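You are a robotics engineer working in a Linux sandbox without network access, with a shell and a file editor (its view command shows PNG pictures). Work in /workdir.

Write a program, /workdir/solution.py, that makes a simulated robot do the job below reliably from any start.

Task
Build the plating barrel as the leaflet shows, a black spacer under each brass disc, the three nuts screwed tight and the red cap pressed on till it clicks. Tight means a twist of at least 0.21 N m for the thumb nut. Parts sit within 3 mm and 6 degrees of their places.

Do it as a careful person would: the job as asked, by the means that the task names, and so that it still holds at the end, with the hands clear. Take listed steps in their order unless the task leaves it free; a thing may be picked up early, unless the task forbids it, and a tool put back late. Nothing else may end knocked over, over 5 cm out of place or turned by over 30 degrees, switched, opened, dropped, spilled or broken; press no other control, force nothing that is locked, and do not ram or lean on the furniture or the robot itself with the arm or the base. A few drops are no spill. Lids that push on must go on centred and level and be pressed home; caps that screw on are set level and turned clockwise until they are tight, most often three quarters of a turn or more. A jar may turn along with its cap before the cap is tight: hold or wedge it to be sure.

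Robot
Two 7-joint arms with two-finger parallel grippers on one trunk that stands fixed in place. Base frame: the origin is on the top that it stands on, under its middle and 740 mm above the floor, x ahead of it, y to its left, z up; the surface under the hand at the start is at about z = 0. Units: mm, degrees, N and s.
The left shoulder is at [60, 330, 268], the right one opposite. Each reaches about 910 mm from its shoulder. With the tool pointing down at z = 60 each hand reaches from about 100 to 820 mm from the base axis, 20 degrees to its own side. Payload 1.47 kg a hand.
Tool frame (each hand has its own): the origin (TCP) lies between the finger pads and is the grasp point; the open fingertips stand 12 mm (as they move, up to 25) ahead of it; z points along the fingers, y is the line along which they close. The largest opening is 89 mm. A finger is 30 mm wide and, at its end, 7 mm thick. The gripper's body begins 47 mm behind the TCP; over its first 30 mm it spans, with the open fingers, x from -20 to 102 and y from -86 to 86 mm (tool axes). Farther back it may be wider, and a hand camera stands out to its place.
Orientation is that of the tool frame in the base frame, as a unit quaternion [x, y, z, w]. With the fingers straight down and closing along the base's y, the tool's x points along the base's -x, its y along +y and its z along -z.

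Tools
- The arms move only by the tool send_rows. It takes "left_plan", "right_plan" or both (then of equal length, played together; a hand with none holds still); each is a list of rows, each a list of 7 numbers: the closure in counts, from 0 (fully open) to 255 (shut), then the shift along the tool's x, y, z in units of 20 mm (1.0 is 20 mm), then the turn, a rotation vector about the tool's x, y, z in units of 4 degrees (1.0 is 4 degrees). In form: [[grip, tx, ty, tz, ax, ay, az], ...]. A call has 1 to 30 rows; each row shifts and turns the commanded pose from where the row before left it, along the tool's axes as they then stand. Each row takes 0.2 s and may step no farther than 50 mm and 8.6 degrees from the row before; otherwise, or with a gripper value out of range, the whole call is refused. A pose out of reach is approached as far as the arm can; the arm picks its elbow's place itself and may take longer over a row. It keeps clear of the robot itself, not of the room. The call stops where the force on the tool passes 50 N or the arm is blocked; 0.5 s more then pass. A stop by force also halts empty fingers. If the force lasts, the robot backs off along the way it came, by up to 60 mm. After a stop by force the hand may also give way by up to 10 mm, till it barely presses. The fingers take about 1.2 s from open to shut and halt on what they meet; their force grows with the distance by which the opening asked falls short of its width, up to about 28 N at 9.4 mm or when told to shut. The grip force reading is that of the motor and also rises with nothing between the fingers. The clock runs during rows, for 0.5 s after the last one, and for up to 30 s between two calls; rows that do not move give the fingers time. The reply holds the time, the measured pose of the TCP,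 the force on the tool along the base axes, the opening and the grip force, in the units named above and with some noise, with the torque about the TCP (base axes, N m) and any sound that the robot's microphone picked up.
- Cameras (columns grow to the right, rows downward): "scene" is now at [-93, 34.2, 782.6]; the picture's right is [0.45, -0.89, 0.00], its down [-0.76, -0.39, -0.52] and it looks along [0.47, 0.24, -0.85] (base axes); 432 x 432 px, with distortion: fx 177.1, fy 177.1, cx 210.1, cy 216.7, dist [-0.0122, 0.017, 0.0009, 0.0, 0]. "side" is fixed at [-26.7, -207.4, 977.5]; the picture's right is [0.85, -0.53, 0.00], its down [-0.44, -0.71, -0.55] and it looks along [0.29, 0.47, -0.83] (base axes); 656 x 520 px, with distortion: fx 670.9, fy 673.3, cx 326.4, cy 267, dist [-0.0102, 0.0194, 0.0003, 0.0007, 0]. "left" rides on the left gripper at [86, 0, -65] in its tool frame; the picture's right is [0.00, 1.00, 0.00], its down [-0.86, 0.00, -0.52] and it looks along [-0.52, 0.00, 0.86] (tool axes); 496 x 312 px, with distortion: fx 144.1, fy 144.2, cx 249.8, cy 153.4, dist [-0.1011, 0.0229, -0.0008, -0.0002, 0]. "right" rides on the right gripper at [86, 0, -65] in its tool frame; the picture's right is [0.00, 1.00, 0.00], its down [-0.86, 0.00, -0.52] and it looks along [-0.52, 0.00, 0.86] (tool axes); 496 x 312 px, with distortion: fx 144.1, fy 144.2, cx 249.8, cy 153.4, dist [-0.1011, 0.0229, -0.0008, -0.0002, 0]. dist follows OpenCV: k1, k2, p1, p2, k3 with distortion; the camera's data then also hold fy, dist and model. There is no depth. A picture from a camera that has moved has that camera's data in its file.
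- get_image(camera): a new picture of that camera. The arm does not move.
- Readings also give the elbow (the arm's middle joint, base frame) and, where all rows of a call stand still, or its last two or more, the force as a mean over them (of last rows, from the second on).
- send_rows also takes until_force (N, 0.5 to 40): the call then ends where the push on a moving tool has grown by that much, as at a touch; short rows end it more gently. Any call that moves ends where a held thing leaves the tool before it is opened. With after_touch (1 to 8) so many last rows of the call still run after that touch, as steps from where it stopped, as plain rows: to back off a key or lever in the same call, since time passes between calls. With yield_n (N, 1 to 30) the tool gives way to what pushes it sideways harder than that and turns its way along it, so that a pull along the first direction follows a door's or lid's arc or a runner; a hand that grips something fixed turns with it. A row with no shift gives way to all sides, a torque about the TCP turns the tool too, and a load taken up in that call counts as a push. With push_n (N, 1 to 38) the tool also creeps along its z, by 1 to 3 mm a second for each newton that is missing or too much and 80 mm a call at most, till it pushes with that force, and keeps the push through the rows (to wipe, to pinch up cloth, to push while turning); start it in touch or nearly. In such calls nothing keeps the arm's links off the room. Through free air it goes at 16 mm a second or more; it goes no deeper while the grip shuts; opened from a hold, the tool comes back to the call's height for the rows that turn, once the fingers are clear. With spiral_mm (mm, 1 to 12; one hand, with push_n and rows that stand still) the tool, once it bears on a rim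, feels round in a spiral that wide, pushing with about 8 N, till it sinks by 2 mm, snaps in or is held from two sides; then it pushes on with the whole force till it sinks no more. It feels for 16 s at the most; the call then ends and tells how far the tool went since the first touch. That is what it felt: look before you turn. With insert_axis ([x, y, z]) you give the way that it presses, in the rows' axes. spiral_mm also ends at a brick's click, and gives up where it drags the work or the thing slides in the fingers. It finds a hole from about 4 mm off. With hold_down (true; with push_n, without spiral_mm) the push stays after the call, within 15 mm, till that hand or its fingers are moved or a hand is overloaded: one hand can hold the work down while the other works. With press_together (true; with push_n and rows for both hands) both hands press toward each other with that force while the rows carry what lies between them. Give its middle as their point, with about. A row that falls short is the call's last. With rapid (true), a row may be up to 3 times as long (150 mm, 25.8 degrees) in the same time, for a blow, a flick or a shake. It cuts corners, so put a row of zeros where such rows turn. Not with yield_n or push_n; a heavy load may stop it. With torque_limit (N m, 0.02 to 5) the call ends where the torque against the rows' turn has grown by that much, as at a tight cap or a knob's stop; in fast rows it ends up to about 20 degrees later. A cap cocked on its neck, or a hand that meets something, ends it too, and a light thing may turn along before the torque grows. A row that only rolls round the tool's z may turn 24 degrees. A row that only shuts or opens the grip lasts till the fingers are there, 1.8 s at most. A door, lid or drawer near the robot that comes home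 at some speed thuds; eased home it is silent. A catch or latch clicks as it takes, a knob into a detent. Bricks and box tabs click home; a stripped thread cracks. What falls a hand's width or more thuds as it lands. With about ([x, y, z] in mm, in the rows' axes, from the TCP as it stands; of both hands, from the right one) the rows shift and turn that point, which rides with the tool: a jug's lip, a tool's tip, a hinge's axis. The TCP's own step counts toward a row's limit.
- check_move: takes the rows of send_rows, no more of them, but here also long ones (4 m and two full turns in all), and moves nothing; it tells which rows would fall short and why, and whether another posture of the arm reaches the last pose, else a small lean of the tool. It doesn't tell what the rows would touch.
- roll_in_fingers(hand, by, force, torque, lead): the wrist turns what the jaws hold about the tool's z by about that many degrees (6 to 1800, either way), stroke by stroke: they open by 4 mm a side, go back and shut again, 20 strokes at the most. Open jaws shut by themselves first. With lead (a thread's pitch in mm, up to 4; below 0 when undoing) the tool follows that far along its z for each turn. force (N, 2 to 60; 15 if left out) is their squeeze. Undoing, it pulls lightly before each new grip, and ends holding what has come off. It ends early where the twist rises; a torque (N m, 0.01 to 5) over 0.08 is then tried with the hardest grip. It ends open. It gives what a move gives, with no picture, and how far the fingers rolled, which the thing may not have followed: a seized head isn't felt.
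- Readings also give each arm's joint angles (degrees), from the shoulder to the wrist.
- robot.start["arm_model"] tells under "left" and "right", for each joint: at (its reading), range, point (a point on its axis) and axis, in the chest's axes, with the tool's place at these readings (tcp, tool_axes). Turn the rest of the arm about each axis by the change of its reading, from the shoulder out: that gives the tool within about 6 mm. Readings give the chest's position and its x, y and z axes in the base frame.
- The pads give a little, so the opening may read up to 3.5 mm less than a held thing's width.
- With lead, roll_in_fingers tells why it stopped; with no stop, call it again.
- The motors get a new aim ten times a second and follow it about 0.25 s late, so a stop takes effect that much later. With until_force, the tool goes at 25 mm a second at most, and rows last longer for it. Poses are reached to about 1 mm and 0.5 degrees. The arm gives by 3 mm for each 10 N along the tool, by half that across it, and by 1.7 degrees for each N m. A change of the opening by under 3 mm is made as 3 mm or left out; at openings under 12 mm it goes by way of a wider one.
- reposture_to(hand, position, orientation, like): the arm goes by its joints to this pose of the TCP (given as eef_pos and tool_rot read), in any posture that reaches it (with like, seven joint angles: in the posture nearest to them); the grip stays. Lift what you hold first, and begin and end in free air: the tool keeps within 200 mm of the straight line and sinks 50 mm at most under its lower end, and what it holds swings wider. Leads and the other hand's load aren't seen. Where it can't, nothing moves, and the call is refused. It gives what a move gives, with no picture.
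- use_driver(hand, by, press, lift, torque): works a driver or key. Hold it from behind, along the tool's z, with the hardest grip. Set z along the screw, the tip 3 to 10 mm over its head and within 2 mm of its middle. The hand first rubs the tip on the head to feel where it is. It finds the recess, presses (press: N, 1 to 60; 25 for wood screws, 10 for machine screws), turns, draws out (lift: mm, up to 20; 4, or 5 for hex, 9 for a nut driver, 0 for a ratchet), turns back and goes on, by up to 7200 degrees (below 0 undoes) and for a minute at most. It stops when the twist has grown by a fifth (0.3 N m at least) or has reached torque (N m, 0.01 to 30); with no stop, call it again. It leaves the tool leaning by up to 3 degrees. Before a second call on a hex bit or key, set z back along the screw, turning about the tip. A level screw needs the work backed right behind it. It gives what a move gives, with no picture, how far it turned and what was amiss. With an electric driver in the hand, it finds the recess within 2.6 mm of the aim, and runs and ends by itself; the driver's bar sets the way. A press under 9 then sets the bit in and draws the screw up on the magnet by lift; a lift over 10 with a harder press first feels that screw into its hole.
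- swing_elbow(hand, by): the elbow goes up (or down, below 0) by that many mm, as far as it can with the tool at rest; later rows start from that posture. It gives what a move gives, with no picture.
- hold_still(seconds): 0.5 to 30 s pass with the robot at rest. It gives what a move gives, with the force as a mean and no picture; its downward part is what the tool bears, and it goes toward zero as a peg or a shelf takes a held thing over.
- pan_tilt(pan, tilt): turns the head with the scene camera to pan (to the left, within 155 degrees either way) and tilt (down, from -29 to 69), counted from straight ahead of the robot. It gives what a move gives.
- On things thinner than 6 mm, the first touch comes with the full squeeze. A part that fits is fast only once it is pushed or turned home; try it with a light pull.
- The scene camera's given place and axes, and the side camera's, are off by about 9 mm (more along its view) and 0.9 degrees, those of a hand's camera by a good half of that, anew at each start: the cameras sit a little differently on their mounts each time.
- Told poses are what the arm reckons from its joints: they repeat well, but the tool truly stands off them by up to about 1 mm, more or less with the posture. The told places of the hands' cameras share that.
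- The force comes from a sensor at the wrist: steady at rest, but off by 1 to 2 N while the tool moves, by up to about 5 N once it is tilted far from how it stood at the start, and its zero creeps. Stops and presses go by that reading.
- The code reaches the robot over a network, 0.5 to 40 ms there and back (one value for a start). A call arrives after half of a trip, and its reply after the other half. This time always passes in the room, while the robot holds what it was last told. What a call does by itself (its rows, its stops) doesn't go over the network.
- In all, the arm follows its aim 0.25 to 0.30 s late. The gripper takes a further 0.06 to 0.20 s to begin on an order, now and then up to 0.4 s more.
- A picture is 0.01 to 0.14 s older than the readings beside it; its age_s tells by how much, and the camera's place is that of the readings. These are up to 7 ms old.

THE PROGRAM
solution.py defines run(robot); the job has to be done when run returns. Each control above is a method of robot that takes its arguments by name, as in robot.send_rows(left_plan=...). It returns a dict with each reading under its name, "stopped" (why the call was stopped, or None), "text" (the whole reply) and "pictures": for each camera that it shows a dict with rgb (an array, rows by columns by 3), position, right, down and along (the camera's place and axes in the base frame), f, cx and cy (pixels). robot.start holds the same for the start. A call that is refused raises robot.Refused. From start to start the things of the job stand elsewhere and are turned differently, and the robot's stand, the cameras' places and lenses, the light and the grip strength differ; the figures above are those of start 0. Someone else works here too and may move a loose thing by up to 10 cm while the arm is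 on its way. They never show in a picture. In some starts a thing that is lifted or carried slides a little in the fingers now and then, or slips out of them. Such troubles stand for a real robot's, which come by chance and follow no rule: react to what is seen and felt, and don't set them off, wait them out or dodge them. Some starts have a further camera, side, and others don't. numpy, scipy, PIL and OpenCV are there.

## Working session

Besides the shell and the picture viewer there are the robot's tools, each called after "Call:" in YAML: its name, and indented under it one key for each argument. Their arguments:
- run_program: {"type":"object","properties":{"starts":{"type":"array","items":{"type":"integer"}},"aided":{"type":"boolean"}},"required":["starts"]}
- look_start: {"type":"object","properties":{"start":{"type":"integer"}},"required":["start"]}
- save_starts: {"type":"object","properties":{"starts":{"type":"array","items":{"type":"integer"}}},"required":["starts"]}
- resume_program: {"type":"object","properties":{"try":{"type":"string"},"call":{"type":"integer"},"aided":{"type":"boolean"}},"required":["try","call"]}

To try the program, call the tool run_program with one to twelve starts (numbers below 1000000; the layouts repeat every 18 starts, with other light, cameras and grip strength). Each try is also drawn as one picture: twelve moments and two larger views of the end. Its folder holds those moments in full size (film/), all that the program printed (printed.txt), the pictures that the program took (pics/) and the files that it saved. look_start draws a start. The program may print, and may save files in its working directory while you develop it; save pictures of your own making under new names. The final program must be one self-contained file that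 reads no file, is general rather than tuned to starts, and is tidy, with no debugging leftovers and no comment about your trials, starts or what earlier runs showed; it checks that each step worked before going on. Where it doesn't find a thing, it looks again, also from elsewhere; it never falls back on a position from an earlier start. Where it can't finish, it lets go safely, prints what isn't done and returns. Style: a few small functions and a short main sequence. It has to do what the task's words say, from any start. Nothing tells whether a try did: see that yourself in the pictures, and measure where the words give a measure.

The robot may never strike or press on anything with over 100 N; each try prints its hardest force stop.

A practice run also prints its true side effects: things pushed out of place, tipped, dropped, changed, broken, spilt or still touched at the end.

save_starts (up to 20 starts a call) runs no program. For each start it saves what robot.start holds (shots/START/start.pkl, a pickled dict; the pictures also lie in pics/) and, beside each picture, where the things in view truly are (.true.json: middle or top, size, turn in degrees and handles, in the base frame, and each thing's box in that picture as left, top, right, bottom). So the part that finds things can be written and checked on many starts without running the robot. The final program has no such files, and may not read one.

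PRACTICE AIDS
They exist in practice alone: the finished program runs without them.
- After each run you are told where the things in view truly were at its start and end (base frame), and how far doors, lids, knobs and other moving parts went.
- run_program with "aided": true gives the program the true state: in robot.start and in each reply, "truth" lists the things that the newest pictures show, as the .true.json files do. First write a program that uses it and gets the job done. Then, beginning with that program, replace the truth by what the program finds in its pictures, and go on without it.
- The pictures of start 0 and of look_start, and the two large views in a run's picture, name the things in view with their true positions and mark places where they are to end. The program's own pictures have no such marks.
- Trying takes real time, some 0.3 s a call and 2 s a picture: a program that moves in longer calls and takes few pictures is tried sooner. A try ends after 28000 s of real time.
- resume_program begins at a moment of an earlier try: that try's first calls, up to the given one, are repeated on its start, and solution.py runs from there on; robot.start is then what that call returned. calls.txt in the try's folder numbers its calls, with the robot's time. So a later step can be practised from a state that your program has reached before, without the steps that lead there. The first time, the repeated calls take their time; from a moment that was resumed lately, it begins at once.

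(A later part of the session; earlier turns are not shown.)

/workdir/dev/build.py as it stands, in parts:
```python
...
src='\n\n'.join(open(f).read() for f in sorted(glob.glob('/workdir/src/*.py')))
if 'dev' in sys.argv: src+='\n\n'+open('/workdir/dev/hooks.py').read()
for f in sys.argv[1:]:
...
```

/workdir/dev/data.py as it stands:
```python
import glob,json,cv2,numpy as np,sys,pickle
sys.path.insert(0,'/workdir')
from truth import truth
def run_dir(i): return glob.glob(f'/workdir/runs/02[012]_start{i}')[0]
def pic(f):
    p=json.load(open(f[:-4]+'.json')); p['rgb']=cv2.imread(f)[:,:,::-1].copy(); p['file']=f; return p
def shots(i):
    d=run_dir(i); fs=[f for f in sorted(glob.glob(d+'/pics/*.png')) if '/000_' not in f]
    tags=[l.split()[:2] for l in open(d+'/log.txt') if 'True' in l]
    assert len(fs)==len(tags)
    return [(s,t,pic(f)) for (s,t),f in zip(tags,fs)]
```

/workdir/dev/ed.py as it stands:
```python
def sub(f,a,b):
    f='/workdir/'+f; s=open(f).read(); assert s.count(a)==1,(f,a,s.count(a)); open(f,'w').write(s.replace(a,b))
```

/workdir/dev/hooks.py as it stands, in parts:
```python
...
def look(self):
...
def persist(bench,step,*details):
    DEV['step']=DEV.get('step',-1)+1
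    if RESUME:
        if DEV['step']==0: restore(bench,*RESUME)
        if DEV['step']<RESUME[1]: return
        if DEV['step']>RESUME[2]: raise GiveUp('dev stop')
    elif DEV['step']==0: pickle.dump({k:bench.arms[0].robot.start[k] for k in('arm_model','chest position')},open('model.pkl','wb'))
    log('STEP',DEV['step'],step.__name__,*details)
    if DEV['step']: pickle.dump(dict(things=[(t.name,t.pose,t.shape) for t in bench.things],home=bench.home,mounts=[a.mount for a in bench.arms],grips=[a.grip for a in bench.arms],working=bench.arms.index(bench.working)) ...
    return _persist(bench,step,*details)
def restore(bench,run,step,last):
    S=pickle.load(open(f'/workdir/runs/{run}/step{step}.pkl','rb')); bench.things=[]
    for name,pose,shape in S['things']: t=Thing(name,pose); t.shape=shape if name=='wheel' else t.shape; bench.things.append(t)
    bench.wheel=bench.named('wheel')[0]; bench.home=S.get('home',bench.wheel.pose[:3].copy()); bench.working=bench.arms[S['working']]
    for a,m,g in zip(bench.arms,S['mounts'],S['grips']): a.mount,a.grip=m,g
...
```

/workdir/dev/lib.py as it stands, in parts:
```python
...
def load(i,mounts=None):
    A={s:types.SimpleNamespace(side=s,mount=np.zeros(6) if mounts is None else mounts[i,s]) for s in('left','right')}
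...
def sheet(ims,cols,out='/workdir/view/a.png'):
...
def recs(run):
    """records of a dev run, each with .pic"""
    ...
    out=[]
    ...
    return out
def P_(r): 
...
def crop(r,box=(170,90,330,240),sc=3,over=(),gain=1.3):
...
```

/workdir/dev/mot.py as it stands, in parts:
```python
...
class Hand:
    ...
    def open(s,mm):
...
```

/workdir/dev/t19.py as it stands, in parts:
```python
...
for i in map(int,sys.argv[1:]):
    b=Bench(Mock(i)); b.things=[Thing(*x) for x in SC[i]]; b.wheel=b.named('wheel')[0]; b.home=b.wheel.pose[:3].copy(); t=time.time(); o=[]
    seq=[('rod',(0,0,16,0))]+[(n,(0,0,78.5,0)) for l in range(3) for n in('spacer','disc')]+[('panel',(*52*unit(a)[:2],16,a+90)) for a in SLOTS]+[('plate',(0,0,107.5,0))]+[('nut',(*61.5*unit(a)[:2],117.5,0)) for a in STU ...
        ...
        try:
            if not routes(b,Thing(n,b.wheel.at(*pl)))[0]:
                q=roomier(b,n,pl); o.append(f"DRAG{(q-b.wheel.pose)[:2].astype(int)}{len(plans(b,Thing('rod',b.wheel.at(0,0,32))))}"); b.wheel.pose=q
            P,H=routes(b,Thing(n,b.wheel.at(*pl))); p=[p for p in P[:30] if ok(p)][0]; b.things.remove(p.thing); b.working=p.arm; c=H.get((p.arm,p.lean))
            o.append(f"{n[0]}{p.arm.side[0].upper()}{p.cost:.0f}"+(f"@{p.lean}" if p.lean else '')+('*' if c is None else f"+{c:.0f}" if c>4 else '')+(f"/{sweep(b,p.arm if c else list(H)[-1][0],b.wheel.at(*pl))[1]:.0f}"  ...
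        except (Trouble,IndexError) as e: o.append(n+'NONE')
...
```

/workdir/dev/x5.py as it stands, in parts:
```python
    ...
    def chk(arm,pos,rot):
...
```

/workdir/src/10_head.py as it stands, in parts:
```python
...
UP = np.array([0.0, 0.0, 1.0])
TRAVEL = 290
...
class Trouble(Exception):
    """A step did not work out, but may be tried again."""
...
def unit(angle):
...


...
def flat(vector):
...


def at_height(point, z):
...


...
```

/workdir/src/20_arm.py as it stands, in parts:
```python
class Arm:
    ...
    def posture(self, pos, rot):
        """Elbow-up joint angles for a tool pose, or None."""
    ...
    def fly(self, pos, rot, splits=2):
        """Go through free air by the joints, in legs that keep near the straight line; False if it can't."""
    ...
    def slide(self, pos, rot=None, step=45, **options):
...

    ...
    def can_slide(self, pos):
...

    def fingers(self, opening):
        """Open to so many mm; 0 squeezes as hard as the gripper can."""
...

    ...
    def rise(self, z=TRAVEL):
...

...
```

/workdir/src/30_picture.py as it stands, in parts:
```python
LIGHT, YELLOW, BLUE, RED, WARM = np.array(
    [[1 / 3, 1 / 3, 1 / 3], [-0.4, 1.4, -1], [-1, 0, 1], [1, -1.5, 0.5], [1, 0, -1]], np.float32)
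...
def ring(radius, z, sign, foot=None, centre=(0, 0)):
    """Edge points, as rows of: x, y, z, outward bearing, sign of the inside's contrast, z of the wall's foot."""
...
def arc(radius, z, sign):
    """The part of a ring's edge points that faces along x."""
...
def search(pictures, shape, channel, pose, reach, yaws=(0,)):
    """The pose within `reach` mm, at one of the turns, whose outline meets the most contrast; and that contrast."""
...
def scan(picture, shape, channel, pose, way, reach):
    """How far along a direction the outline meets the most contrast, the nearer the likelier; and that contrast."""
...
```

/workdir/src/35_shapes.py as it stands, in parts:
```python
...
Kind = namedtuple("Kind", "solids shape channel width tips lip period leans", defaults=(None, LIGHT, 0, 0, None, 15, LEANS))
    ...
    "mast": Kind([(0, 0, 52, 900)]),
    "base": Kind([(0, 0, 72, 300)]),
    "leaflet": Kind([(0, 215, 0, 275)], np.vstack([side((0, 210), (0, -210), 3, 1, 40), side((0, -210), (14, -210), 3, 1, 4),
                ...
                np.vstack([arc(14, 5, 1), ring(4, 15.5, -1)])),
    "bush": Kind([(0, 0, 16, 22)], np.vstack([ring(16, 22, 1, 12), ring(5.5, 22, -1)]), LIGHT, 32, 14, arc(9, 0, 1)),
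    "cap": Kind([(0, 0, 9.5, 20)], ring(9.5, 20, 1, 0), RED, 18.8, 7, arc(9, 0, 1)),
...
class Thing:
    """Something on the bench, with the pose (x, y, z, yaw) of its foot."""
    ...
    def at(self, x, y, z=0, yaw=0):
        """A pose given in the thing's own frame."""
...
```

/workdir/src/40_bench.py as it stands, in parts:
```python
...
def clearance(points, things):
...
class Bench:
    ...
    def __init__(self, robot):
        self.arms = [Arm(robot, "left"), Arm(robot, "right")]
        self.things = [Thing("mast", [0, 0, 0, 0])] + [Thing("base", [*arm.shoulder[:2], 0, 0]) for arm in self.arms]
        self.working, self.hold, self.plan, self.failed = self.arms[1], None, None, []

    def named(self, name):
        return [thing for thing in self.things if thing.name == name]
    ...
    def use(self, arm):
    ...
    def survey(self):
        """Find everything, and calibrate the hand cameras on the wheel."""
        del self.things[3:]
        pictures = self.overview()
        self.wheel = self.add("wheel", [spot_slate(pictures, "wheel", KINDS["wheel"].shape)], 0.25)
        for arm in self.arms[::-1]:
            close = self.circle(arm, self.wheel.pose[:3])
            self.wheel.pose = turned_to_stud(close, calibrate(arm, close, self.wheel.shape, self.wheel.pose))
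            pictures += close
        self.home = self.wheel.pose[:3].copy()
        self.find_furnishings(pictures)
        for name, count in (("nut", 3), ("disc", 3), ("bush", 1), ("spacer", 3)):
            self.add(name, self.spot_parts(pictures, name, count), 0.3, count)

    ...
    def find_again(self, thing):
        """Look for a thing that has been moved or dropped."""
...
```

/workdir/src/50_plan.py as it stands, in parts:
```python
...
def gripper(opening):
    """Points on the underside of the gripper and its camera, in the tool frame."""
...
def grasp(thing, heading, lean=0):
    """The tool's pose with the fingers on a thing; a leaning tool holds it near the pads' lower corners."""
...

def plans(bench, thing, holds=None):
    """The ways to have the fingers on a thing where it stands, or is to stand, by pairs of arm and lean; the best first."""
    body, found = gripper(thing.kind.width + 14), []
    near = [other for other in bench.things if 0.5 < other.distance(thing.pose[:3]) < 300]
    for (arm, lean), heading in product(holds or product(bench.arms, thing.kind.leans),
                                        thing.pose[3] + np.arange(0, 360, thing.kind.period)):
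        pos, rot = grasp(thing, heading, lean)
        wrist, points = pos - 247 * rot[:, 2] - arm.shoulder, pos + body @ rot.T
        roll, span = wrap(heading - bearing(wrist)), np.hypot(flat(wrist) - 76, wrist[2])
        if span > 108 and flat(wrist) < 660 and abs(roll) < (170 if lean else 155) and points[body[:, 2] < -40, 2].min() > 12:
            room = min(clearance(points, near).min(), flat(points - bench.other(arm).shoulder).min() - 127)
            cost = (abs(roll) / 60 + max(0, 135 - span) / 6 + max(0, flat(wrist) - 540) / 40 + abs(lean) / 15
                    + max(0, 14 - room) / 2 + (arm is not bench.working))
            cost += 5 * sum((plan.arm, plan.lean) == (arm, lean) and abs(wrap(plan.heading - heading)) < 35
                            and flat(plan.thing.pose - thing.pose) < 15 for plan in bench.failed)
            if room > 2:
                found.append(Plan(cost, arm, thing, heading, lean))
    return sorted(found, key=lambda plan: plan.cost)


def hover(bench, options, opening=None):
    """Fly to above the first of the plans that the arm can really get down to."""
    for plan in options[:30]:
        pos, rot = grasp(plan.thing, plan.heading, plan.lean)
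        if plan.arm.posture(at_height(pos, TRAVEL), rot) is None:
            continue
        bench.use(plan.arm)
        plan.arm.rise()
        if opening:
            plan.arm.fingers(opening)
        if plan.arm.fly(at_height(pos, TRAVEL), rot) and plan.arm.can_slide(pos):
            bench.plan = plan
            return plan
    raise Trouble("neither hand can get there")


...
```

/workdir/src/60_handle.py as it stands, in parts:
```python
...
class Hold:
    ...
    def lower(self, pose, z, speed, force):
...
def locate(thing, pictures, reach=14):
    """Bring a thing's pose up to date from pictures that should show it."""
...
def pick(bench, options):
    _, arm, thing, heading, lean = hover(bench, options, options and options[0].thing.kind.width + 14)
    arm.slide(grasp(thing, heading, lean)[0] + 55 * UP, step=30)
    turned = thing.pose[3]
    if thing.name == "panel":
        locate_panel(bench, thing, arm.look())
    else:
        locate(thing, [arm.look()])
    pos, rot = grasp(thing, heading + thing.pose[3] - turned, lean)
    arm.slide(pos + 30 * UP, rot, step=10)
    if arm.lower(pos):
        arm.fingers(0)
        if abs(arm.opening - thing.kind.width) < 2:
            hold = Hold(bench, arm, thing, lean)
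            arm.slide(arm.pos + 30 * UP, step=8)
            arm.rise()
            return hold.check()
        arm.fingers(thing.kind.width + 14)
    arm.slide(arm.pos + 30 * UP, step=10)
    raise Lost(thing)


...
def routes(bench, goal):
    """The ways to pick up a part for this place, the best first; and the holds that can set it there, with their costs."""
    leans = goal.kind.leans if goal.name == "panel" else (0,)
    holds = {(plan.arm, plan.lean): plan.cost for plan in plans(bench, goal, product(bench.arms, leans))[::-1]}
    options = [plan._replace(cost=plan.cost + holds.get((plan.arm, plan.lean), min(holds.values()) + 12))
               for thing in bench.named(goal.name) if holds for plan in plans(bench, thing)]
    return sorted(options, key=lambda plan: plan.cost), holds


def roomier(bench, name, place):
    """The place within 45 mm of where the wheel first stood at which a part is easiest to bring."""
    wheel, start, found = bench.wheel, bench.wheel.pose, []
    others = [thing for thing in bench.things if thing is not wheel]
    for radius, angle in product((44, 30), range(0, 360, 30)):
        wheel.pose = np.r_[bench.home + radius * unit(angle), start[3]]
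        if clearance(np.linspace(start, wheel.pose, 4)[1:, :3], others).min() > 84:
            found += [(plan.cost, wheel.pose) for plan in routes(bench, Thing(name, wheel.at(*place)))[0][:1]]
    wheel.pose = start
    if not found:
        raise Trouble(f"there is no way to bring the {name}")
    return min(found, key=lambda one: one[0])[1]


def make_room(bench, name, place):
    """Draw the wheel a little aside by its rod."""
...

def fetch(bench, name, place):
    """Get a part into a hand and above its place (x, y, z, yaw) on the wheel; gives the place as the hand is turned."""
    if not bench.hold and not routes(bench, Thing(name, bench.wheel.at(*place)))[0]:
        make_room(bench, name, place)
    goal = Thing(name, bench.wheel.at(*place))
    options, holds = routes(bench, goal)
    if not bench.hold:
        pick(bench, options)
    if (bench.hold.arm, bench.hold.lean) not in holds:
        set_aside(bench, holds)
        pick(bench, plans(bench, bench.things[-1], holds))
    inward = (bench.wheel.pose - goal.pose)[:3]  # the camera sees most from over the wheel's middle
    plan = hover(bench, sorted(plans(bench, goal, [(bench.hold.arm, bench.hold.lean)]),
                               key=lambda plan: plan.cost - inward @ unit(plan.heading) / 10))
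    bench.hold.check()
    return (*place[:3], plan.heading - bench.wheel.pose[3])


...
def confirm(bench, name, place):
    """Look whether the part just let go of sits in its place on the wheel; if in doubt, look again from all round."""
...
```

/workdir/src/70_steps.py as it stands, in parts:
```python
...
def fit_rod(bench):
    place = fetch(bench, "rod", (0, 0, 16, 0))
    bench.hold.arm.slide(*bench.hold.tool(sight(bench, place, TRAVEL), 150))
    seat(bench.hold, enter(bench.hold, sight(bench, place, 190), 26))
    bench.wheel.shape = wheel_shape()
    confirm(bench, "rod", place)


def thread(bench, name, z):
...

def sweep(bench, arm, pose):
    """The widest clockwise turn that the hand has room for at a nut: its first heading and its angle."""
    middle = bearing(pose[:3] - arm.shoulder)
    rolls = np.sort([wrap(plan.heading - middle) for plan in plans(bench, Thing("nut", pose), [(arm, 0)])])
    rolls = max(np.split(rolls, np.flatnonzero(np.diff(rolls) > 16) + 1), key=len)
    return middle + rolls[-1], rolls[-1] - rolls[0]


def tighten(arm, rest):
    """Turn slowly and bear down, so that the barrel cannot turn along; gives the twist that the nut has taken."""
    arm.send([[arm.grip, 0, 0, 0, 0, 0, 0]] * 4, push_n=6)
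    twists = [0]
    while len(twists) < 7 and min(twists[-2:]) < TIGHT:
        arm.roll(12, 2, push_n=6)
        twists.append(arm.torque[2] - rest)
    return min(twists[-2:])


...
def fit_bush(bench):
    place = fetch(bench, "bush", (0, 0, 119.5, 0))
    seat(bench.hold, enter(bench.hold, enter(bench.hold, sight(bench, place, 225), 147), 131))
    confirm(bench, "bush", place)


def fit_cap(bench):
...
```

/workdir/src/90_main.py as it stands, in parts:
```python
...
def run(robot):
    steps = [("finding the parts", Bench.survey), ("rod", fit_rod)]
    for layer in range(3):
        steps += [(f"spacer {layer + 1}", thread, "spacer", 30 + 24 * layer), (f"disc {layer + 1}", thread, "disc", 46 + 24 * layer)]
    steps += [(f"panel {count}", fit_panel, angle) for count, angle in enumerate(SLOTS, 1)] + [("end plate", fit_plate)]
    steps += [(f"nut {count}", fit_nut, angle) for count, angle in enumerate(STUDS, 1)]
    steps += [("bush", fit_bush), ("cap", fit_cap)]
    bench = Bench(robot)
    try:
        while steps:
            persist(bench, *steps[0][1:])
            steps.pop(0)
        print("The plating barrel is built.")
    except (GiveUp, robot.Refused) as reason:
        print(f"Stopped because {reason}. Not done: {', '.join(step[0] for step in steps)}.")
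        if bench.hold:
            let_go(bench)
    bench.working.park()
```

Call:
run_program:
  starts: [0]
  aided: true

```text
start 0: the program ran to its end; ended at 23 s after 596 calls; force stops 0; side effects: none; picture: runs/032_start0/film.png
truly, at the start (base frame, mm): barrel gear wheel middle [300.0, 238.0, 65.0], turned -91.0 degrees; punched panel middle [197.0, 415.0, 53.0], turned -77.0 degrees; punched panel middle [230.0, 423.0, 53.0], turned -77.0 degrees; punched panel middle [263.0, 431.0, 53.0], turned -77.0 degrees; punched panel middle [296.0, 438.0, 53.0], turned -77.0 degrees; punched panel middle [329.0, 446.0, 53.0], turned -77.0 degrees; punched panel middle [363.0, 454.0, 53.0], turned -77.0 degrees; contact rod middle [350.0, 55.0, 74.0], turned -90.0 degrees; spacer middle [432.0, 322.0, 8.0], turned -93.0 degrees; contact disc middle [429.0, 268.0, 4.0], turned -123.0 degrees; spacer middle [447.0, 171.0, 8.0], turned 116.0 degrees; contact disc middle [288.0, -1.0, 22.0], turned -90.0 degrees; spacer middle [170.0, 223.0, 8.0], turned -7.0 degrees; contact disc middle [288.0, -57.0, 22.0], turned -90.0 degrees; end plate middle [237.0, 614.0, 12.0], turned 161.0 degrees; bearing bush middle [161.0, 284.0, 11.0], turned -16.0 degrees
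truly, at the end (base frame, mm): barrel gear wheel middle [300.0, 238.0, 65.0], turned -91.0 degrees; punched panel middle [197.0, 415.0, 53.0], turned -77.0 degrees; punched panel middle [230.0, 423.0, 53.0], turned -77.0 degrees; punched panel middle [263.0, 431.0, 53.0], turned -77.0 degrees; punched panel middle [296.0, 438.0, 53.0], turned -77.0 degrees; punched panel middle [329.0, 446.0, 53.0], turned -77.0 degrees; punched panel middle [363.0, 454.0, 53.0], turned -77.0 degrees; contact rod middle [350.0, 55.0, 74.0], turned -90.0 degrees; spacer middle [432.0, 322.0, 8.0], turned -93.0 degrees; contact disc middle [429.0, 268.0, 4.0], turned -123.0 degrees; spacer middle [447.0, 171.0, 8.0], turned 116.0 degrees; contact disc middle [288.0, -1.0, 22.0], turned -90.0 degrees; spacer middle [170.0, 223.0, 8.0], turned -7.0 degrees; contact disc middle [288.0, -57.0, 22.0], turned -90.0 degrees; end plate middle [237.0, 614.0, 12.0], turned 161.0 degrees; bearing bush middle [161.0, 284.0, 11.0], turned -16.0 degrees
, -175.0, -95.0, -175.0], [175.0, 118.0, 175.0, 181.0, 175.0, 178.0, 175.0]]
[[0.0, 0.0, 0.0], [0.0, 0.0, 0.0], [-87.0, -63.0, 273.0], [-46.0, -37.0, 292.0], [252.0, 148.0, 274.0], [252.0, 148.0, 274.0], [316.0, 189.0, 177.0]] [-35.6 -21.5   4.1 127.1   1.6  74.4 147.7]
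x left hand would fall short: row 2 (row 2: the arm would meet the robot's body; short by 230.0 mm and 0.0 degrees; no clear posture reaches the last pose from here)
x left hand would fall short: row 2 (row 2: the arm would meet the robot's body; short by 224.0 mm and 0.0 degrees; no clear posture reaches the last pose from here)
own 0 110 xxxxxxxxxxxx 18
p left hand would fall short: row 2 (row 2: the arm would meet the robot's body; short by 116.0 mm and 0.0 degrees; another posture of the arm reaches the last pose)
own 0 125 xxxxxxxpxxxx 37
p left hand would fall short: row 2 (row 2: joint 2, 4 at its end (1 is at the shoulder); short by 72.0 mm and 0.0 degrees; another posture of the arm reaches the last pose)
own 0 140 xxxxppppxxpx 57
own 0 160 xppppppppppp 78
. every row is in reach
. every row is in reach
own 0 180 p..........p 102
own 20 110 xxxxxp.xxxxx 121
own 20 125 xxxx....xxxx 137
own 20 140 xxxx.....xxx 153
own 20 160 xxp.......px 169
own 20 180 xxp.......px 184
own -20 110 xxxxxxxxxxxx 203
own -20 125 xxxxxxxxxxpx 223
own -20 140 x..xxxxxxx.. 238
own -20 160 ....pxxxpp.. 253
own -20 180 ....ppxxp... 266
own 35 110 xxxxxp.pxxxx 285
own 35 125 xxxx.....xxx 299
own 35 140 xxxx.....xxx 313
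own 35 160 xxx.......xx 325
own 35 180 xxp.......px 337
own -35 110 .pxxxxxxxxxp 351
own -35 125 ...xxxxxxx.. 364
own -35 140 ...xxxxxxx.. 375
own -35 160 ....xxxxx... 386
own -35 180 ....pxxxp... 394
other 0 -20 110 xxxxxxxxxxxx 430
other 0 -20 130 xxxxxxxxxxxx 451
other 0 -20 150 xxxxxxxxxxxx 471
other 0 -20 175 xxxxxxxxxxxx 491
other 0 -70 110 xxxxxxxxxxxx 512
other 0 -70 130 xxxxppppxxpx 531
other 0 -70 150 xxpppppppppx 549
other 0 -70 175 ppppppp.pppp 566
other 20 -20 110 xxxxxpppxxxx 587
other 20 -20 130 xxxxpppppxxx 607
other 20 -20 150 xxxxpppppxxx 628
other 20 -20 175 xxxpp...pxxx 642
other 20 -70 110 xxxxxpppxxxx 662
other 20 -70 130 xxxxpppppxxx 681
other 20 -70 150 xxppppppppxx 700
other 20 -70 175 xpppp...ppxx 713
other 35 -20 110 xxxxxpppxxxx 730
other 35 -20 130 xxxxppppxxxx 750
other 35 -20 150 xxxpppppxxxx 770
other 35 -20 175 xxpp...pxxxx 784
other 35 -70 110 xxxxpppppxxx 803
other 35 -70 130 xxxxp..ppxxx 819
other 35 -70 150 xxxpp...ppxx 833
other 35 -70 175 xxpppp...pxx 850
```

```bash
cd /workdir/dev && cat > t36.py <<'E'
from lib import *
import re
D=pickle.load(open('../runs/032_start0/chk.pkl','rb')); S=np.array([60,330,268.])
rows=[]
for d in D:
    if d[0]=='L': _,lean,r,h,tx=d; bear=-20
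    else: _,lean,bear,r,h,tx=d
    th=Thing('spacer',[*(S+r*unit(bear))[:2],0,0]); pos,rot=grasp(th,h+bear,lean)
    c='.' if 'fall short' not in tx else 'x' if 'no clear posture' in tx else 'p'
    m=re.search(r'\(row (\d): (.*?); short by ([\d.]+)',tx)
    w=pos-247*rot[:,2]-S
    def dist(P): return flat(pos+np.array(P)@rot.T-S).min()
    rows.append((d[0],lean,bear,r,h,c,np.hypot(flat(w)-76,w[2]),dist(gripper(40)),dist(gripper(89)),dist([[0,0,z] for z in(25,0)]),dist([[0,0,-47]]),dist([[0,0,-100]]),m and (m.group(1),m.group(2)[-12:],m.group(3))))
for x in rows:
    if x[0]=='L' and x[6]>100 and x[3]<=140: print(x[1],x[3],x[4],x[5],*[f"{v:.0f}" for v in x[6:12]],x[12] or '')
E
python3 t36.py
```

```text
20 110 -30 p 111 75 72 102 124 140 ('2', "robot's body", '78.0')
20 110 0 . 118 80 80 101 125 144 
20 110 30 x 111 75 72 102 124 140 ('2', "robot's body", '80.0')
20 125 -60 . 106 81 66 121 133 145 
20 125 -30 . 126 90 86 117 139 155 
20 125 0 . 133 95 95 116 140 159 
20 125 30 . 126 90 86 117 139 155 
20 125 60 x 106 81 66 121 133 145 ('2', "robot's body", '19.0')
20 140 -60 . 120 94 81 136 148 159 
20 140 -30 . 141 105 100 132 154 170 
20 140 0 . 148 110 110 131 155 174 
20 140 30 . 141 105 100 132 154 170 
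20 140 60 . 120 94 81 136 148 159 
-20 110 -180 x 118 37 37 101 125 144 ('2', "robot's body", '190.0')
-20 110 -150 x 111 46 46 102 124 140 ('2', "robot's body", '182.0')
-20 110 150 x 111 46 46 102 124 140 ('2', "robot's body", '186.0')
-20 125 -180 x 133 52 52 116 140 159 ('2', "robot's body", '183.0')
-20 125 -150 x 126 59 59 117 139 155 ('2', "robot's body", '138.0')
-20 125 -120 x 106 81 66 121 133 145 ('2', "robot's body", '19.0')
-20 125 120 p 106 81 66 121 133 145 ('2', 'he shoulder)', '11.0')
-20 125 150 x 126 59 59 117 139 155 ('2', "robot's body", '160.0')
-20 140 -180 x 148 67 67 131 155 174 ('2', "robot's body", '128.0')
-20 140 -150 . 141 73 73 132 154 170 
-20 140 -120 . 120 94 81 136 148 159 
-20 140 120 . 120 94 81 136 148 159 
-20 140 150 . 141 73 73 132 154 170 
35 110 -90 x 113 49 40 110 115 126 ('2', "robot's body", '234.0')
35 110 -60 x 151 74 55 106 129 151 ('2', "robot's body", '77.0')
35 110 -30 p 175 79 74 102 139 167 ('2', "robot's body", '71.0')
35 110 0 . 184 91 99 101 142 172 
35 110 30 p 175 79 74 102 139 167 ('2', "robot's body", '73.0')
35 110 60 x 151 74 55 106 129 151 ('2', "robot's body", '79.0')
35 110 90 x 113 49 40 110 115 126 ('2', "robot's body", '245.0')
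35 125 -90 x 122 62 51 125 129 140 ('2', "robot's body", '215.0')
35 125 -60 . 163 89 69 121 144 165 
35 125 -30 . 189 94 87 117 153 182 
35 125 0 . 199 105 112 116 157 187 
35 125 30 . 189 94 87 117 153 182 
35 125 60 . 163 89 69 121 144 165 
35 125 90 x 122 62 51 125 129 140 ('2', "robot's body", '215.0')
35 140 -90 x 131 76 62 140 144 153 ('2', "robot's body", '22.0')
35 140 -60 . 176 104 84 136 158 179 
35 140 -30 . 204 108 101 132 168 196 
35 140 0 . 213 120 126 131 172 202 
35 140 30 . 204 108 101 132 168 196 
35 140 60 . 176 104 84 136 158 179 
35 140 90 x 131 76 62 140 144 153 ('2', "robot's body", '28.0')
-35 110 -180 . 184 77 77 101 142 172 
-35 110 -150 p 175 74 74 102 139 167 ('2', "robot's body", '73.0')
-35 110 -120 x 151 74 55 106 129 151 ('2', "robot's body", '78.0')
-35 110 -90 x 113 49 40 110 115 126 ('2', "robot's body", '250.0')
-35 110 90 x 113 49 40 110 115 126 ('2', "robot's body", '236.0')
-35 110 120 x 151 74 55 106 129 151 ('2', "robot's body", '77.0')
-35 110 150 p 175 74 74 102 139 167 ('2', "robot's body", '71.0')
-35 125 -180 . 199 92 92 116 157 187 
-35 125 -150 . 189 89 87 117 153 182 
-35 125 -120 . 163 89 69 121 144 165 
-35 125 -90 x 122 62 51 125 129 140 ('2', "robot's body", '203.0')
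-35 125 90 x 122 62 51 125 129 140 ('2', "robot's body", '214.0')
-35 125 120 . 163 89 69 121 144 165 
-35 125 150 . 189 89 87 117 153 182 
-35 140 -180 . 213 107 107 131 172 202 
-35 140 -150 . 204 104 101 132 168 196 
-35 140 -120 . 176 104 84 136 158 179 
-35 140 -90 x 131 76 62 140 144 153 ('2', "robot's body", '28.0')
-35 140 90 x 131 76 62 140 144 153 ('2', "robot's body", '22.0')
-35 140 120 . 176 104 84 136 158 179 
-35 140 150 . 204 104 101 132 168 196 
```

```bash
cd /workdir/dev && cat > t37.py <<'E'
from lib import *
ims=[]
for run in('031_start0','028_start13'):
    for r in recs(run):
        if r.hold and r.hold[0]=='bush':
            pose=r.hold[1]; p=P_(r); print(run,r.k,pose,r.pos)
            for lip in (arc(9,0,1),arc(16,12,1),np.vstack([arc(15.6,12,1),ring(5.5,22,-1)]),np.vstack([arc(16,22,1),ring(5.5,22,-1)]),ring(5.5,22,-1)):
                print('  ',scan(p,lip,LIGHT,pose,r.rot[:,0],14))
            ims+= [crop(r,(200,130,300,240),5),crop(r,(200,130,300,240),5,[(np.vstack([arc(9,0,1),arc(16,12,1),arc(16,22,1),ring(5.5,22,-1)]),pose)])]
sheet(ims,2)
E
python3 t37.py; grep -E "scan|inhand" ../runs/031_start0/log.txt | cut -c1-100 | paste - - | awk '{print $4,$6,$7,$8,$9,$10,$11,$12, $(NF-3),$(NF-2),$(NF-1),$NF}'
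```

```text
031_start0 92 [337.57 237.08 186.1  -20.98] [338. 237. 225.]
   (np.float64(-13.000000000000004), np.float64(0.04449330979869479))
   (np.float64(-9.400000000000016), np.float64(0.06364717509577178))
   (np.float64(-4.973799150320701e-14), np.float64(0.1997350096702569))
   (np.float64(-4.973799150320701e-14), np.float64(0.2437950050830833))
   (np.float64(-4.973799150320701e-14), np.float64(0.31191941350698366))
028_start13 29 [ 210.96 -166.62  185.5    41.47] [ 211.1 -166.4  224.2]
   (np.float64(0.9999999999999467), np.float64(0.22718872254093564))
   (np.float64(0.19999999999994955), np.float64(0.12056953682188443))
   (np.float64(0.19999999999994955), np.float64(0.20993175279153092))
   (np.float64(0.19999999999994955), np.float64(0.15857353924136466))
   (np.float64(0.19999999999994955), np.float64(0.26578838312018166))
rod [ 1.3 -0.3 0.3] tilt 0.0 op shift 0.4 score 0.11
rod [1.3 0.4 0.5] tilt 0.0 op 10.0 shift 0.4 score 0.12
spacer [ 0.9 0.1 -0.6] tilt 0.0 op shift -0.0 score 0.50
disc [ 0.3 -0. 0. ] tilt 1.0 shift 0.2 score 0.10
spacer [0.8 0.2 0.2] tilt 0.0 op 17.5 shift -0.0 score 0.61
disc [ 0.8 -0.1 0.5] tilt 0.0 op shift 0.2 score 0.10
spacer [ 1.4 -0.3 0.2] tilt 0.0 op shift 0.6 score 0.53
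disc [ 0.5 0.2 -0.1] tilt 0.0 op shift 0.4 score 0.10
pic44 0.0 score 0.16 347.8 #252 inhand panel tilt 0.0 op 4.8
pic45 -0.2 score 0.43 366.6 #267 scan pic47 shift 0.2 score 0.14
panel [ 1. 0.3 -0.6] tilt 1.0 op shift 0.4 score 0.28
pic50 0.0 score 0.20 407.0 #300 inhand panel tilt 0.0 op 4.8
pic51 -0.2 score 0.27 425.8 #315 scan pic53 shift -0.6 score 0.16
panel [ 1.4 -0.1 -0.7] tilt 0.0 op shift 0.6 score 0.32
pic56 0.0 score 0.12 465.2 #348 inhand panel tilt 0.0 op 4.8
pic57 -0.4 score 0.59 485.3 #363 scan pic59 shift -0.4 score 0.15
panel [1.3 0.2 0.2] tilt 0.0 op 4.8 shift -0.0 score 0.34
plate [-0.5 -0.6 0.3] tilt 0.0 op 37.5 shift -0.4 score 0.10
pic67 -0.0 score 0.14 686.9 #497 scan pic70 shift -0.0 score 0.10
pic73 -0.0 score 0.13 1214.6 #855 inhand bush tilt 0.0 op 31.5
pic92 -13.0 score 0.04     shift -13.0 score 0.04
```

View /workdir/view/a.png

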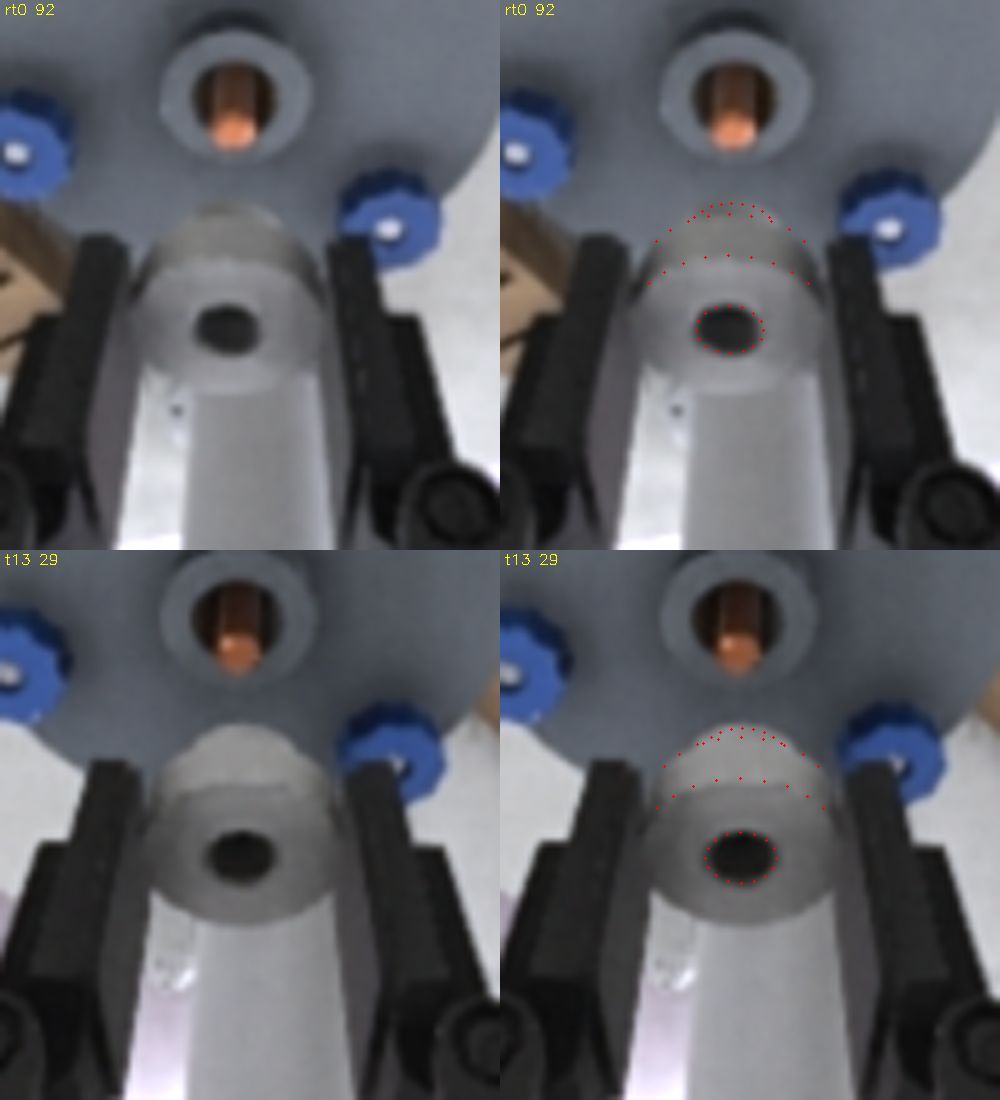

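```bash
cd /workdir && python3 - <<'E'
import sys; sys.path.insert(0,'dev')
from ed import sub
sub('src/35_shapes.py','LIGHT, 32, 14, arc(9, 0, 1)),','LIGHT, 32, 14, ring(5.5, 22, -1)),')
sub('src/35_shapes.py','"base": Kind([(0, 0, 72, 300)]),','"base": Kind([(0, 0, 80, 300)]),')
sub('src/40_bench.py','''        self.working, self.hold, self.plan, self.failed = self.arms[1], None, None, []
''','''        self.working, self.hold, self.plan, self.failed = self.arms[1], None, None, []
        self.handle, self.dragged = None, np.zeros(3)
''')
sub('src/40_bench.py','''        self.home = self.wheel.pose[:3].copy()
''','')
sub('src/50_plan.py','''def plans(bench, thing, holds=None):''','''def standoff(rot):
    """The way back from a grasp to where the camera sees the thing ahead of the fingers."""
    return -55 * rot[:, 2] if rot[2, 0] > 0 else 55 * UP


def plans(bench, thing, holds=None):''')
sub('src/50_plan.py','''            room = min(clearance(points, near).min(),''','''            points = np.vstack([points, points + standoff(rot)]) if lean < 0 else points
            room = min(clearance(points, near).min(),''')
sub('src/50_plan.py','''        if plan.arm.posture(at_height(pos, TRAVEL), rot) is None:
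            continue
        bench.use(plan.arm)
        plan.arm.rise()
        if opening:
            plan.arm.fingers(opening)
        if plan.arm.fly(at_height(pos, TRAVEL), rot) and plan.arm.can_slide(pos):
            bench.plan = plan
            return plan
''','''        if plan.arm.posture(at_height(pos, TRAVEL), rot) is not None:
            bench.use(plan.arm)
            plan.arm.rise()
            if opening:
                plan.arm.fingers(opening)
            if plan.arm.fly(at_height(pos, TRAVEL), rot) and plan.arm.can_slide(pos):
                bench.plan = plan
                return plan
        bench.failed.append(plan)
''')
sub('src/50_plan.py','for plan in options[:30]:','for plan in options[:12]:')
sub('src/60_handle.py','''    arm.slide(grasp(thing, heading, lean)[0] + 55 * UP, step=30)
''','''    pos, rot = grasp(thing, heading, lean)
    arm.slide(pos + 110 * UP, step=30)
    arm.slide(pos + standoff(rot), step=30)
''')
s=open('src/60_handle.py').read()
a=s.index('def roomier('); b=s.index('def fetch(')
s=s[:a]+'''def drag(bench, shift):
    """Draw the wheel along the bench by what stands out of its middle."""
    name, z = bench.handle
    _, arm, handle, heading, _ = hover(bench, plans(bench, Thing(name, bench.wheel.at(0, 0, z)), product(bench.arms, [0])), 50)
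    arm.slide(at_height(arm.pos, 215), step=30)
    locate(bench.wheel, [arm.look()])
    handle.pose = start = bench.wheel.at(0, 0, z)
    arm.slide(grasp(handle, heading)[0] + 25 * UP, step=10)
    if arm.lower(grasp(handle, heading)[0]):
        arm.fingers(0)
        arm.slide(arm.pos + shift, step=3, until_force=8)
        arm.fingers(50)
        bench.wheel.pose[:2] = arm.pos[:2]
    bench.find_again(bench.wheel)
    bench.dragged += at_height(bench.wheel.pose - start, 0)


def roomier(bench, name, place):
    """The shift of the wheel that makes a part easiest to bring, or None if it is easy enough as it is."""
    def effort():
        return min([plan.cost for plan in routes(bench, Thing(name, wheel.at(*place)))[0]], default=99)

    wheel, start, best = bench.wheel, bench.wheel.pose, None
    least, others = effort(), [thing for thing in bench.things if thing is not wheel]
    for reach, angle in product((35, 70, 105), range(0, 360, 30)):
        wheel.pose = start + [*reach * unit(angle), 0]
        if least > 21 and clearance(np.linspace(start, wheel.pose, 6)[1:, :3], others).min() > 84:
            cost = effort() + 3 + reach / 35
            if cost < least:
                least, best = cost, reach * unit(angle)
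    wheel.pose = start
    return best


'''+s[b:]
open('src/60_handle.py','w').write(s)
sub('src/60_handle.py','''    if not bench.hold and not routes(bench, Thing(name, bench.wheel.at(*place)))[0]:
        make_room(bench, name, place)
''','''    shift = roomier(bench, name, place) if bench.handle and not bench.hold else None
    if shift is not None:
        drag(bench, shift)
''')
sub('src/70_steps.py','''    confirm(bench, "rod", place)
''','''    confirm(bench, "rod", place)
    bench.handle = "rod", 32
''')
sub('src/70_steps.py','''    confirm(bench, "bush", place)
''','''    confirm(bench, "bush", place)
    bench.handle = "bush", 119.5
''')
open('src/70_steps.py','a').write('''

def put_back(bench):
    """Return the barrel to its place, if it had to be drawn aside."""
    if flat(bench.dragged) > 25:
        drag(bench, -bench.dragged)
    if flat(bench.dragged) > 40:
        raise Trouble("the barrel is not back in its place")
''')
sub('src/90_main.py','''("cap", fit_cap)]''','''("cap", fit_cap), ("putting the barrel back", put_back)]''')
sub('dev/hooks.py','home=bench.home,','dragged=bench.dragged,')
sub('dev/hooks.py',"bench.home=S.get('home',bench.wheel.pose[:3].copy());","bench.dragged=S.get('dragged',np.zeros(3)); bench.handle=None if step<2 else ('rod',32) if step<19 else ('bush',119.5); bench.wheel.solids=bench.wheel.solids+[(0,0,76,135)]*(step>14);")
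sub('dev/t19.py',"b.home=b.wheel.pose[:3].copy();","")
sub('dev/t19.py','''            if not routes(b,Thing(n,b.wheel.at(*pl)))[0]:
                q=roomier(b,n,pl); o.append(f"DRAG{(q-b.wheel.pose)[:2].astype(int)}{len(plans(b,Thing('rod',b.wheel.at(0,0,32))))}"); b.wheel.pose=q''','''            q=roomier(b,n,pl)
            if q is not None:
                o.append(f"DRAG{q[:2].astype(int)}{len(plans(b,Thing('rod',b.wheel.at(0,0,32))))}"); b.wheel.pose=b.wheel.pose+[*q,0]''')
sub('dev/t19.py',"P[:30]","P[:12]")
E
cd dev; (python3 t19.py 0 1 2 3 4 5 6 7 8 > /tmp/a.txt &  python3 t19.py 9 10 11 12 13 14 15 16 17 > /tmp/b.txt; wait); cat /tmp/a.txt /tmp/b.txt
```

```text
0 rL2 sL0 dL0 sL1 dL0 sL15@35* dL4 pL5 pL4@20 pL4 pL5 pL4 pL2 pL1 nL0/285 nL0/285 nL1/300 DRAG[90 52]41 bL18@35* cL0 27s
1 rL2 sL13@20* dL0 sL18@-50* dL1 DRAG[30 17]21 sL17@35* dL14@20* pL5 pL4@20 pL4 pL5 pL4 pL2 pL1 nL0/300 nL0/300 nL0/300 bL0 cL0 19s
2 rR1 sR1 dR1 sR2 dR1 sR4 dL16@35* pL5 pL2 pL5 pL5 pL4 pL3 pL1 nL0/300 nL1/285 nR2/285 bL15@20* cL1 19s
3 rR0 sR1 dR0 sR3 dR4 sR19@-50* dR13@20* pR5 pR5 pR5 pR2 pL6 pL5@20 pL1 nR2/300 nR0/300 nR13@20*/300 bR0 cR0 17s
4 rR0 sR0 dR0 sR1 dR0 sL9 dR3 pR4 pL5 pL4 pL4 pL4 pL2 pL1 nR2/285 nR3/300 nR4/300 bR15@20* cR0 19s
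5 rR0 sR0 dR0 sR0 dR0 sR0 dL2 pL5 pL4 pL5 pL3 pL6 panelNONE pL1 nL2/300 nR2/300 nR13@20*/300 bR1 cR0 19s
6 rR0 sR0 dR0 sR5 dR0 sR17@35* dR0 pR5 pL6 pL5 pL2 pL5 pL7@-20 pL1 nR2/300 nR3/300 nR13@20*/300 bR0 cR0 17s
7 rR0 sR0 dR0 sR0 dR1 sR1 dR1 pR4 pR5 pR4 pL6 pL5 pL2 pL0 nR2/225 nR0/300 nR13@20*/285 bR13@20* cR0 15s
8 rR0 sR0 dR1 sR0 dR0 sR1 dR6 pL6 pL3 pL4 pL5 pL5 pL2 pL0 nL3/300 nR2/285 nR4/285 bR1 cR0 17s
9 rL2 sL0 dL0 sL0 dL0 sL3 dL0 pL6@20 pL4 pL3 pL5 pL4 pL4 pL1 nL7+7/0 nL0/300 nL1/300 bL1 cL0 19s
10 rR2 sR2 dL2 sL1 dL2 sL13@20* dL17@35* pL5 pL4 pL5 pL3 pL5 pL11@30 pL1 nL0/285 nL1/285 nL18@20*/300 bL0 cL0 16s
11 rR0 sR0 dR0 sR0 dR0 sR14@20* dR1 pR5 pR4 pR5 pR6 pR6 pL3 pL1 nL0/300 nR2/300 nL15@20*/300 bL0 cR2 23s
12 rL3 sL1 dL1 sL1 dL1 sL6 dL2 pL6 pL5@30 pL5 pL3 pL9@30 pL4@20 pL2 nL0/285 DRAG[35  0]18 nL4/75 nL6/270 bR13* cL2 23s
13 rR0 sR0 dR0 sR0 dR0 sR1 dR14@20* pR3 pR4 pR0 pR3 pR4 pR1 pL3 nR2/300 nR0/285 nR0/300 bR0 cR0 14s
14 rR0 sR1 dR1 sR11 dR0 sR20@35* dR2 pR4 pR4 pR3 pR4 pR4 pR1 pR2 nR0/300 nR3/300 nR4/285 bR0 cR0 15s
15 rR2 sL2 dL0 sL0 dL0 sL14@20* dL1 pL5 pL4 pL4 pL6 pL4 pL2 pL1 nL0/300 nL0/300 nL2/285 bL1 cL0 17s
16 rR0 sR1 dR0 sR13@20* dR1 sL19@35* dR2 pR4 pL6 pL5 pL2 pL6 pL4@20 pL0 nL1/300 nR3/300 nR1/300 bR0 cR0 17s
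17 rL2 sL0 dL1 sL14@20* dL1 sL18@20* dL17@35* pL4 DRAG[35  0]20 pL6 pL4 pL4 pL5 pL2 pL1 nL0/300 nL0/255 nL1/300 bL2 cL0 21s
```

```bash
cd /workdir && python3 - <<'E'
import sys; sys.path.insert(0,'dev')
from ed import sub
sub('src/35_shapes.py','"base": Kind([(0, 0, 80, 300)]),','"base": Kind([(0, 0, 80, 90), (0, 0, 72, 300)]),')
s=open('src/70_steps.py').read()
a=s.index('def sweep('); b=s.index('def tighten(')
sw=s[a:b]; open('src/70_steps.py','w').write(s[:a]+s[b:])
sub('src/50_plan.py','def hover(',sw+'def hover(')
sub('src/60_handle.py','''product(bench.arms, leans))[::-1]}
''','''product(bench.arms, leans))[::-1]}
    if goal.name == "nut":
        holds = {hold: cost for hold, cost in holds.items() if sweep(bench, hold[0], goal.pose)[1] > 70}
''')
E
cd dev; (python3 t19.py 0 1 5 12 > /tmp/a.txt &  python3 t19.py 9 10 17 14 > /tmp/b.txt; wait); cat /tmp/a.txt /tmp/b.txt
```

```text
0 rL2 sL0 dL0 sL1 dL0 sL15@35* dL4 pL5 pL4@20 pL4 pL5 pL4 pL2 pL1 nL0/285 nL0/285 nL1/300 DRAG[90 52]41 bL18@35* cL0 23s
1 rL2 sL13@20* dL0 sL18@-50* dL1 DRAG[30 17]21 sL17@35* dL14@20* pL5 pL4@20 pL4 pL5 pL4 pL2 pL1 nL0/300 nL0/300 nL0/300 bL0 cL0 19s
5 rR0 sR0 dR0 sR0 dR0 sR0 dL2 pL5 pL4 pL5 pL3 pL6 pL11@30 pL1 nL2/300 nR2/300 nR13@20*/300 bR1 cR0 18s
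12 rL3 sL1 dL1 sL1 dL1 sL6 dL2 pL6 pL5@30 pL5 pL3 pL8@30 pL4@20 pL2 nL0/300 DRAG[35  0]18 nL4/75 nL6/270 bR13* cL2 22s
9 rL2 sL0 dL0 sL0 dL0 sL3 dL0 pL6@20 pL4 pL3 pL5 pL4 pL4 pL1 nL3/105 nL0/300 nL1/300 bL1 cL0 21s
10 rR2 sR2 dL2 sL1 dL2 sL13@20* dL17@35* pL5 pL4 pL5 pL3 pL5 pL7@30 pL1 nL0/285 nL1/285 nL18@20*/300 bL0 cL0 22s
17 rL2 sL0 dL1 sL14@20* dL1 sL18@20* dL16@20* pL4 pL10@30+5 pL6 pL4 pL5 pL2 pL1 nL0/300 DRAG[35  0]21 nL0/285 nL1/300 bL2 cL0 24s
14 rR0 sR1 dR1 sR11 dR0 sR20@35* dR2 pR4 pR4 pR3 pR4 pR4 pR1 pR2 nR0/300 nR3/300 nR4/285 bR0 cR0 18s
```

```bash
cd /workdir && for r in 024_start5 024_start2 024_start7 024_start13 028_start13 023_start5 023_start9 023_start13; do echo == $r; grep -B3 -A0 "LEFT" runs/$r/moves.txt | cut -c1-130; grep -E "inhand" runs/$r/log.txt | awk '{s=$0; gsub(/[][]/," ",s); n=split(s,a," "); if (a[8]>2.5||a[8]<-2.5||a[6]>2.5||a[6]<-2.5) print $0}' | cut -c1-110; done; grep -c held runs/02[348]_*/log.txt runs/031*/log.txt
```

```text
== 024_start5
== 024_start2
== 024_start7
 486.3 #347   inhand panel true-est(tool) [ 0.4 -0.3  5.6] tilt 1.0 op 4.8
== 024_start13
== 028_start13
 687.8 #92   inhand nut true-est(tool) [1.6 0.5 2.6] tilt 0.0 op 29.5
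 733.4 #144   inhand nut true-est(tool) [ 1.4  0.7 -2.9] tilt 0.0 op 29.3
 739.1 #151   inhand nut true-est(tool) [ 1.5  0.6 -3.8] tilt 0.0 op 30.0
 876.3 #237   inhand nut true-est(tool) [0.4 0.8 2.6] tilt 0.0 op 30.0
1101.2 #419   inhand nut true-est(tool) [-1.3 -0.1 -4.5] tilt 0.0 op 29.5
1112.5 #432   inhand nut true-est(tool) [-0.6 -0.  -4.5] tilt 0.0 op 30.0
1112.5 #433   inhand nut true-est(tool) [-0.6 -0.  -4.5] tilt 0.0 op 30.0
== 023_start5
 306.5 #227   inhand panel true-est(tool) [-18.9  34.4  40.7] tilt 0.0 op 4.8
 312.1 #232   inhand panel true-est(tool) [-18.   -0.1   3.1] tilt 2.0 op 4.8
== 023_start9
== 023_start13
 305.5 #230   inhand panel true-est(tool) [-17.9 -33.1  40.5] tilt 0.0 op 4.8
 310.3 #235   inhand panel true-est(tool) [-15.7  -0.    0.1] tilt 0.0 op 4.8
runs/023_start13/log.txt:8
runs/023_start5/log.txt:8
runs/023_start9/log.txt:1
runs/024_start13/log.txt:15
runs/024_start2/log.txt:14
runs/024_start5/log.txt:13
runs/024_start7/log.txt:14
runs/028_start13/log.txt:4
runs/031_start0/log.txt:20
runs/031_start1/log.txt:7
```

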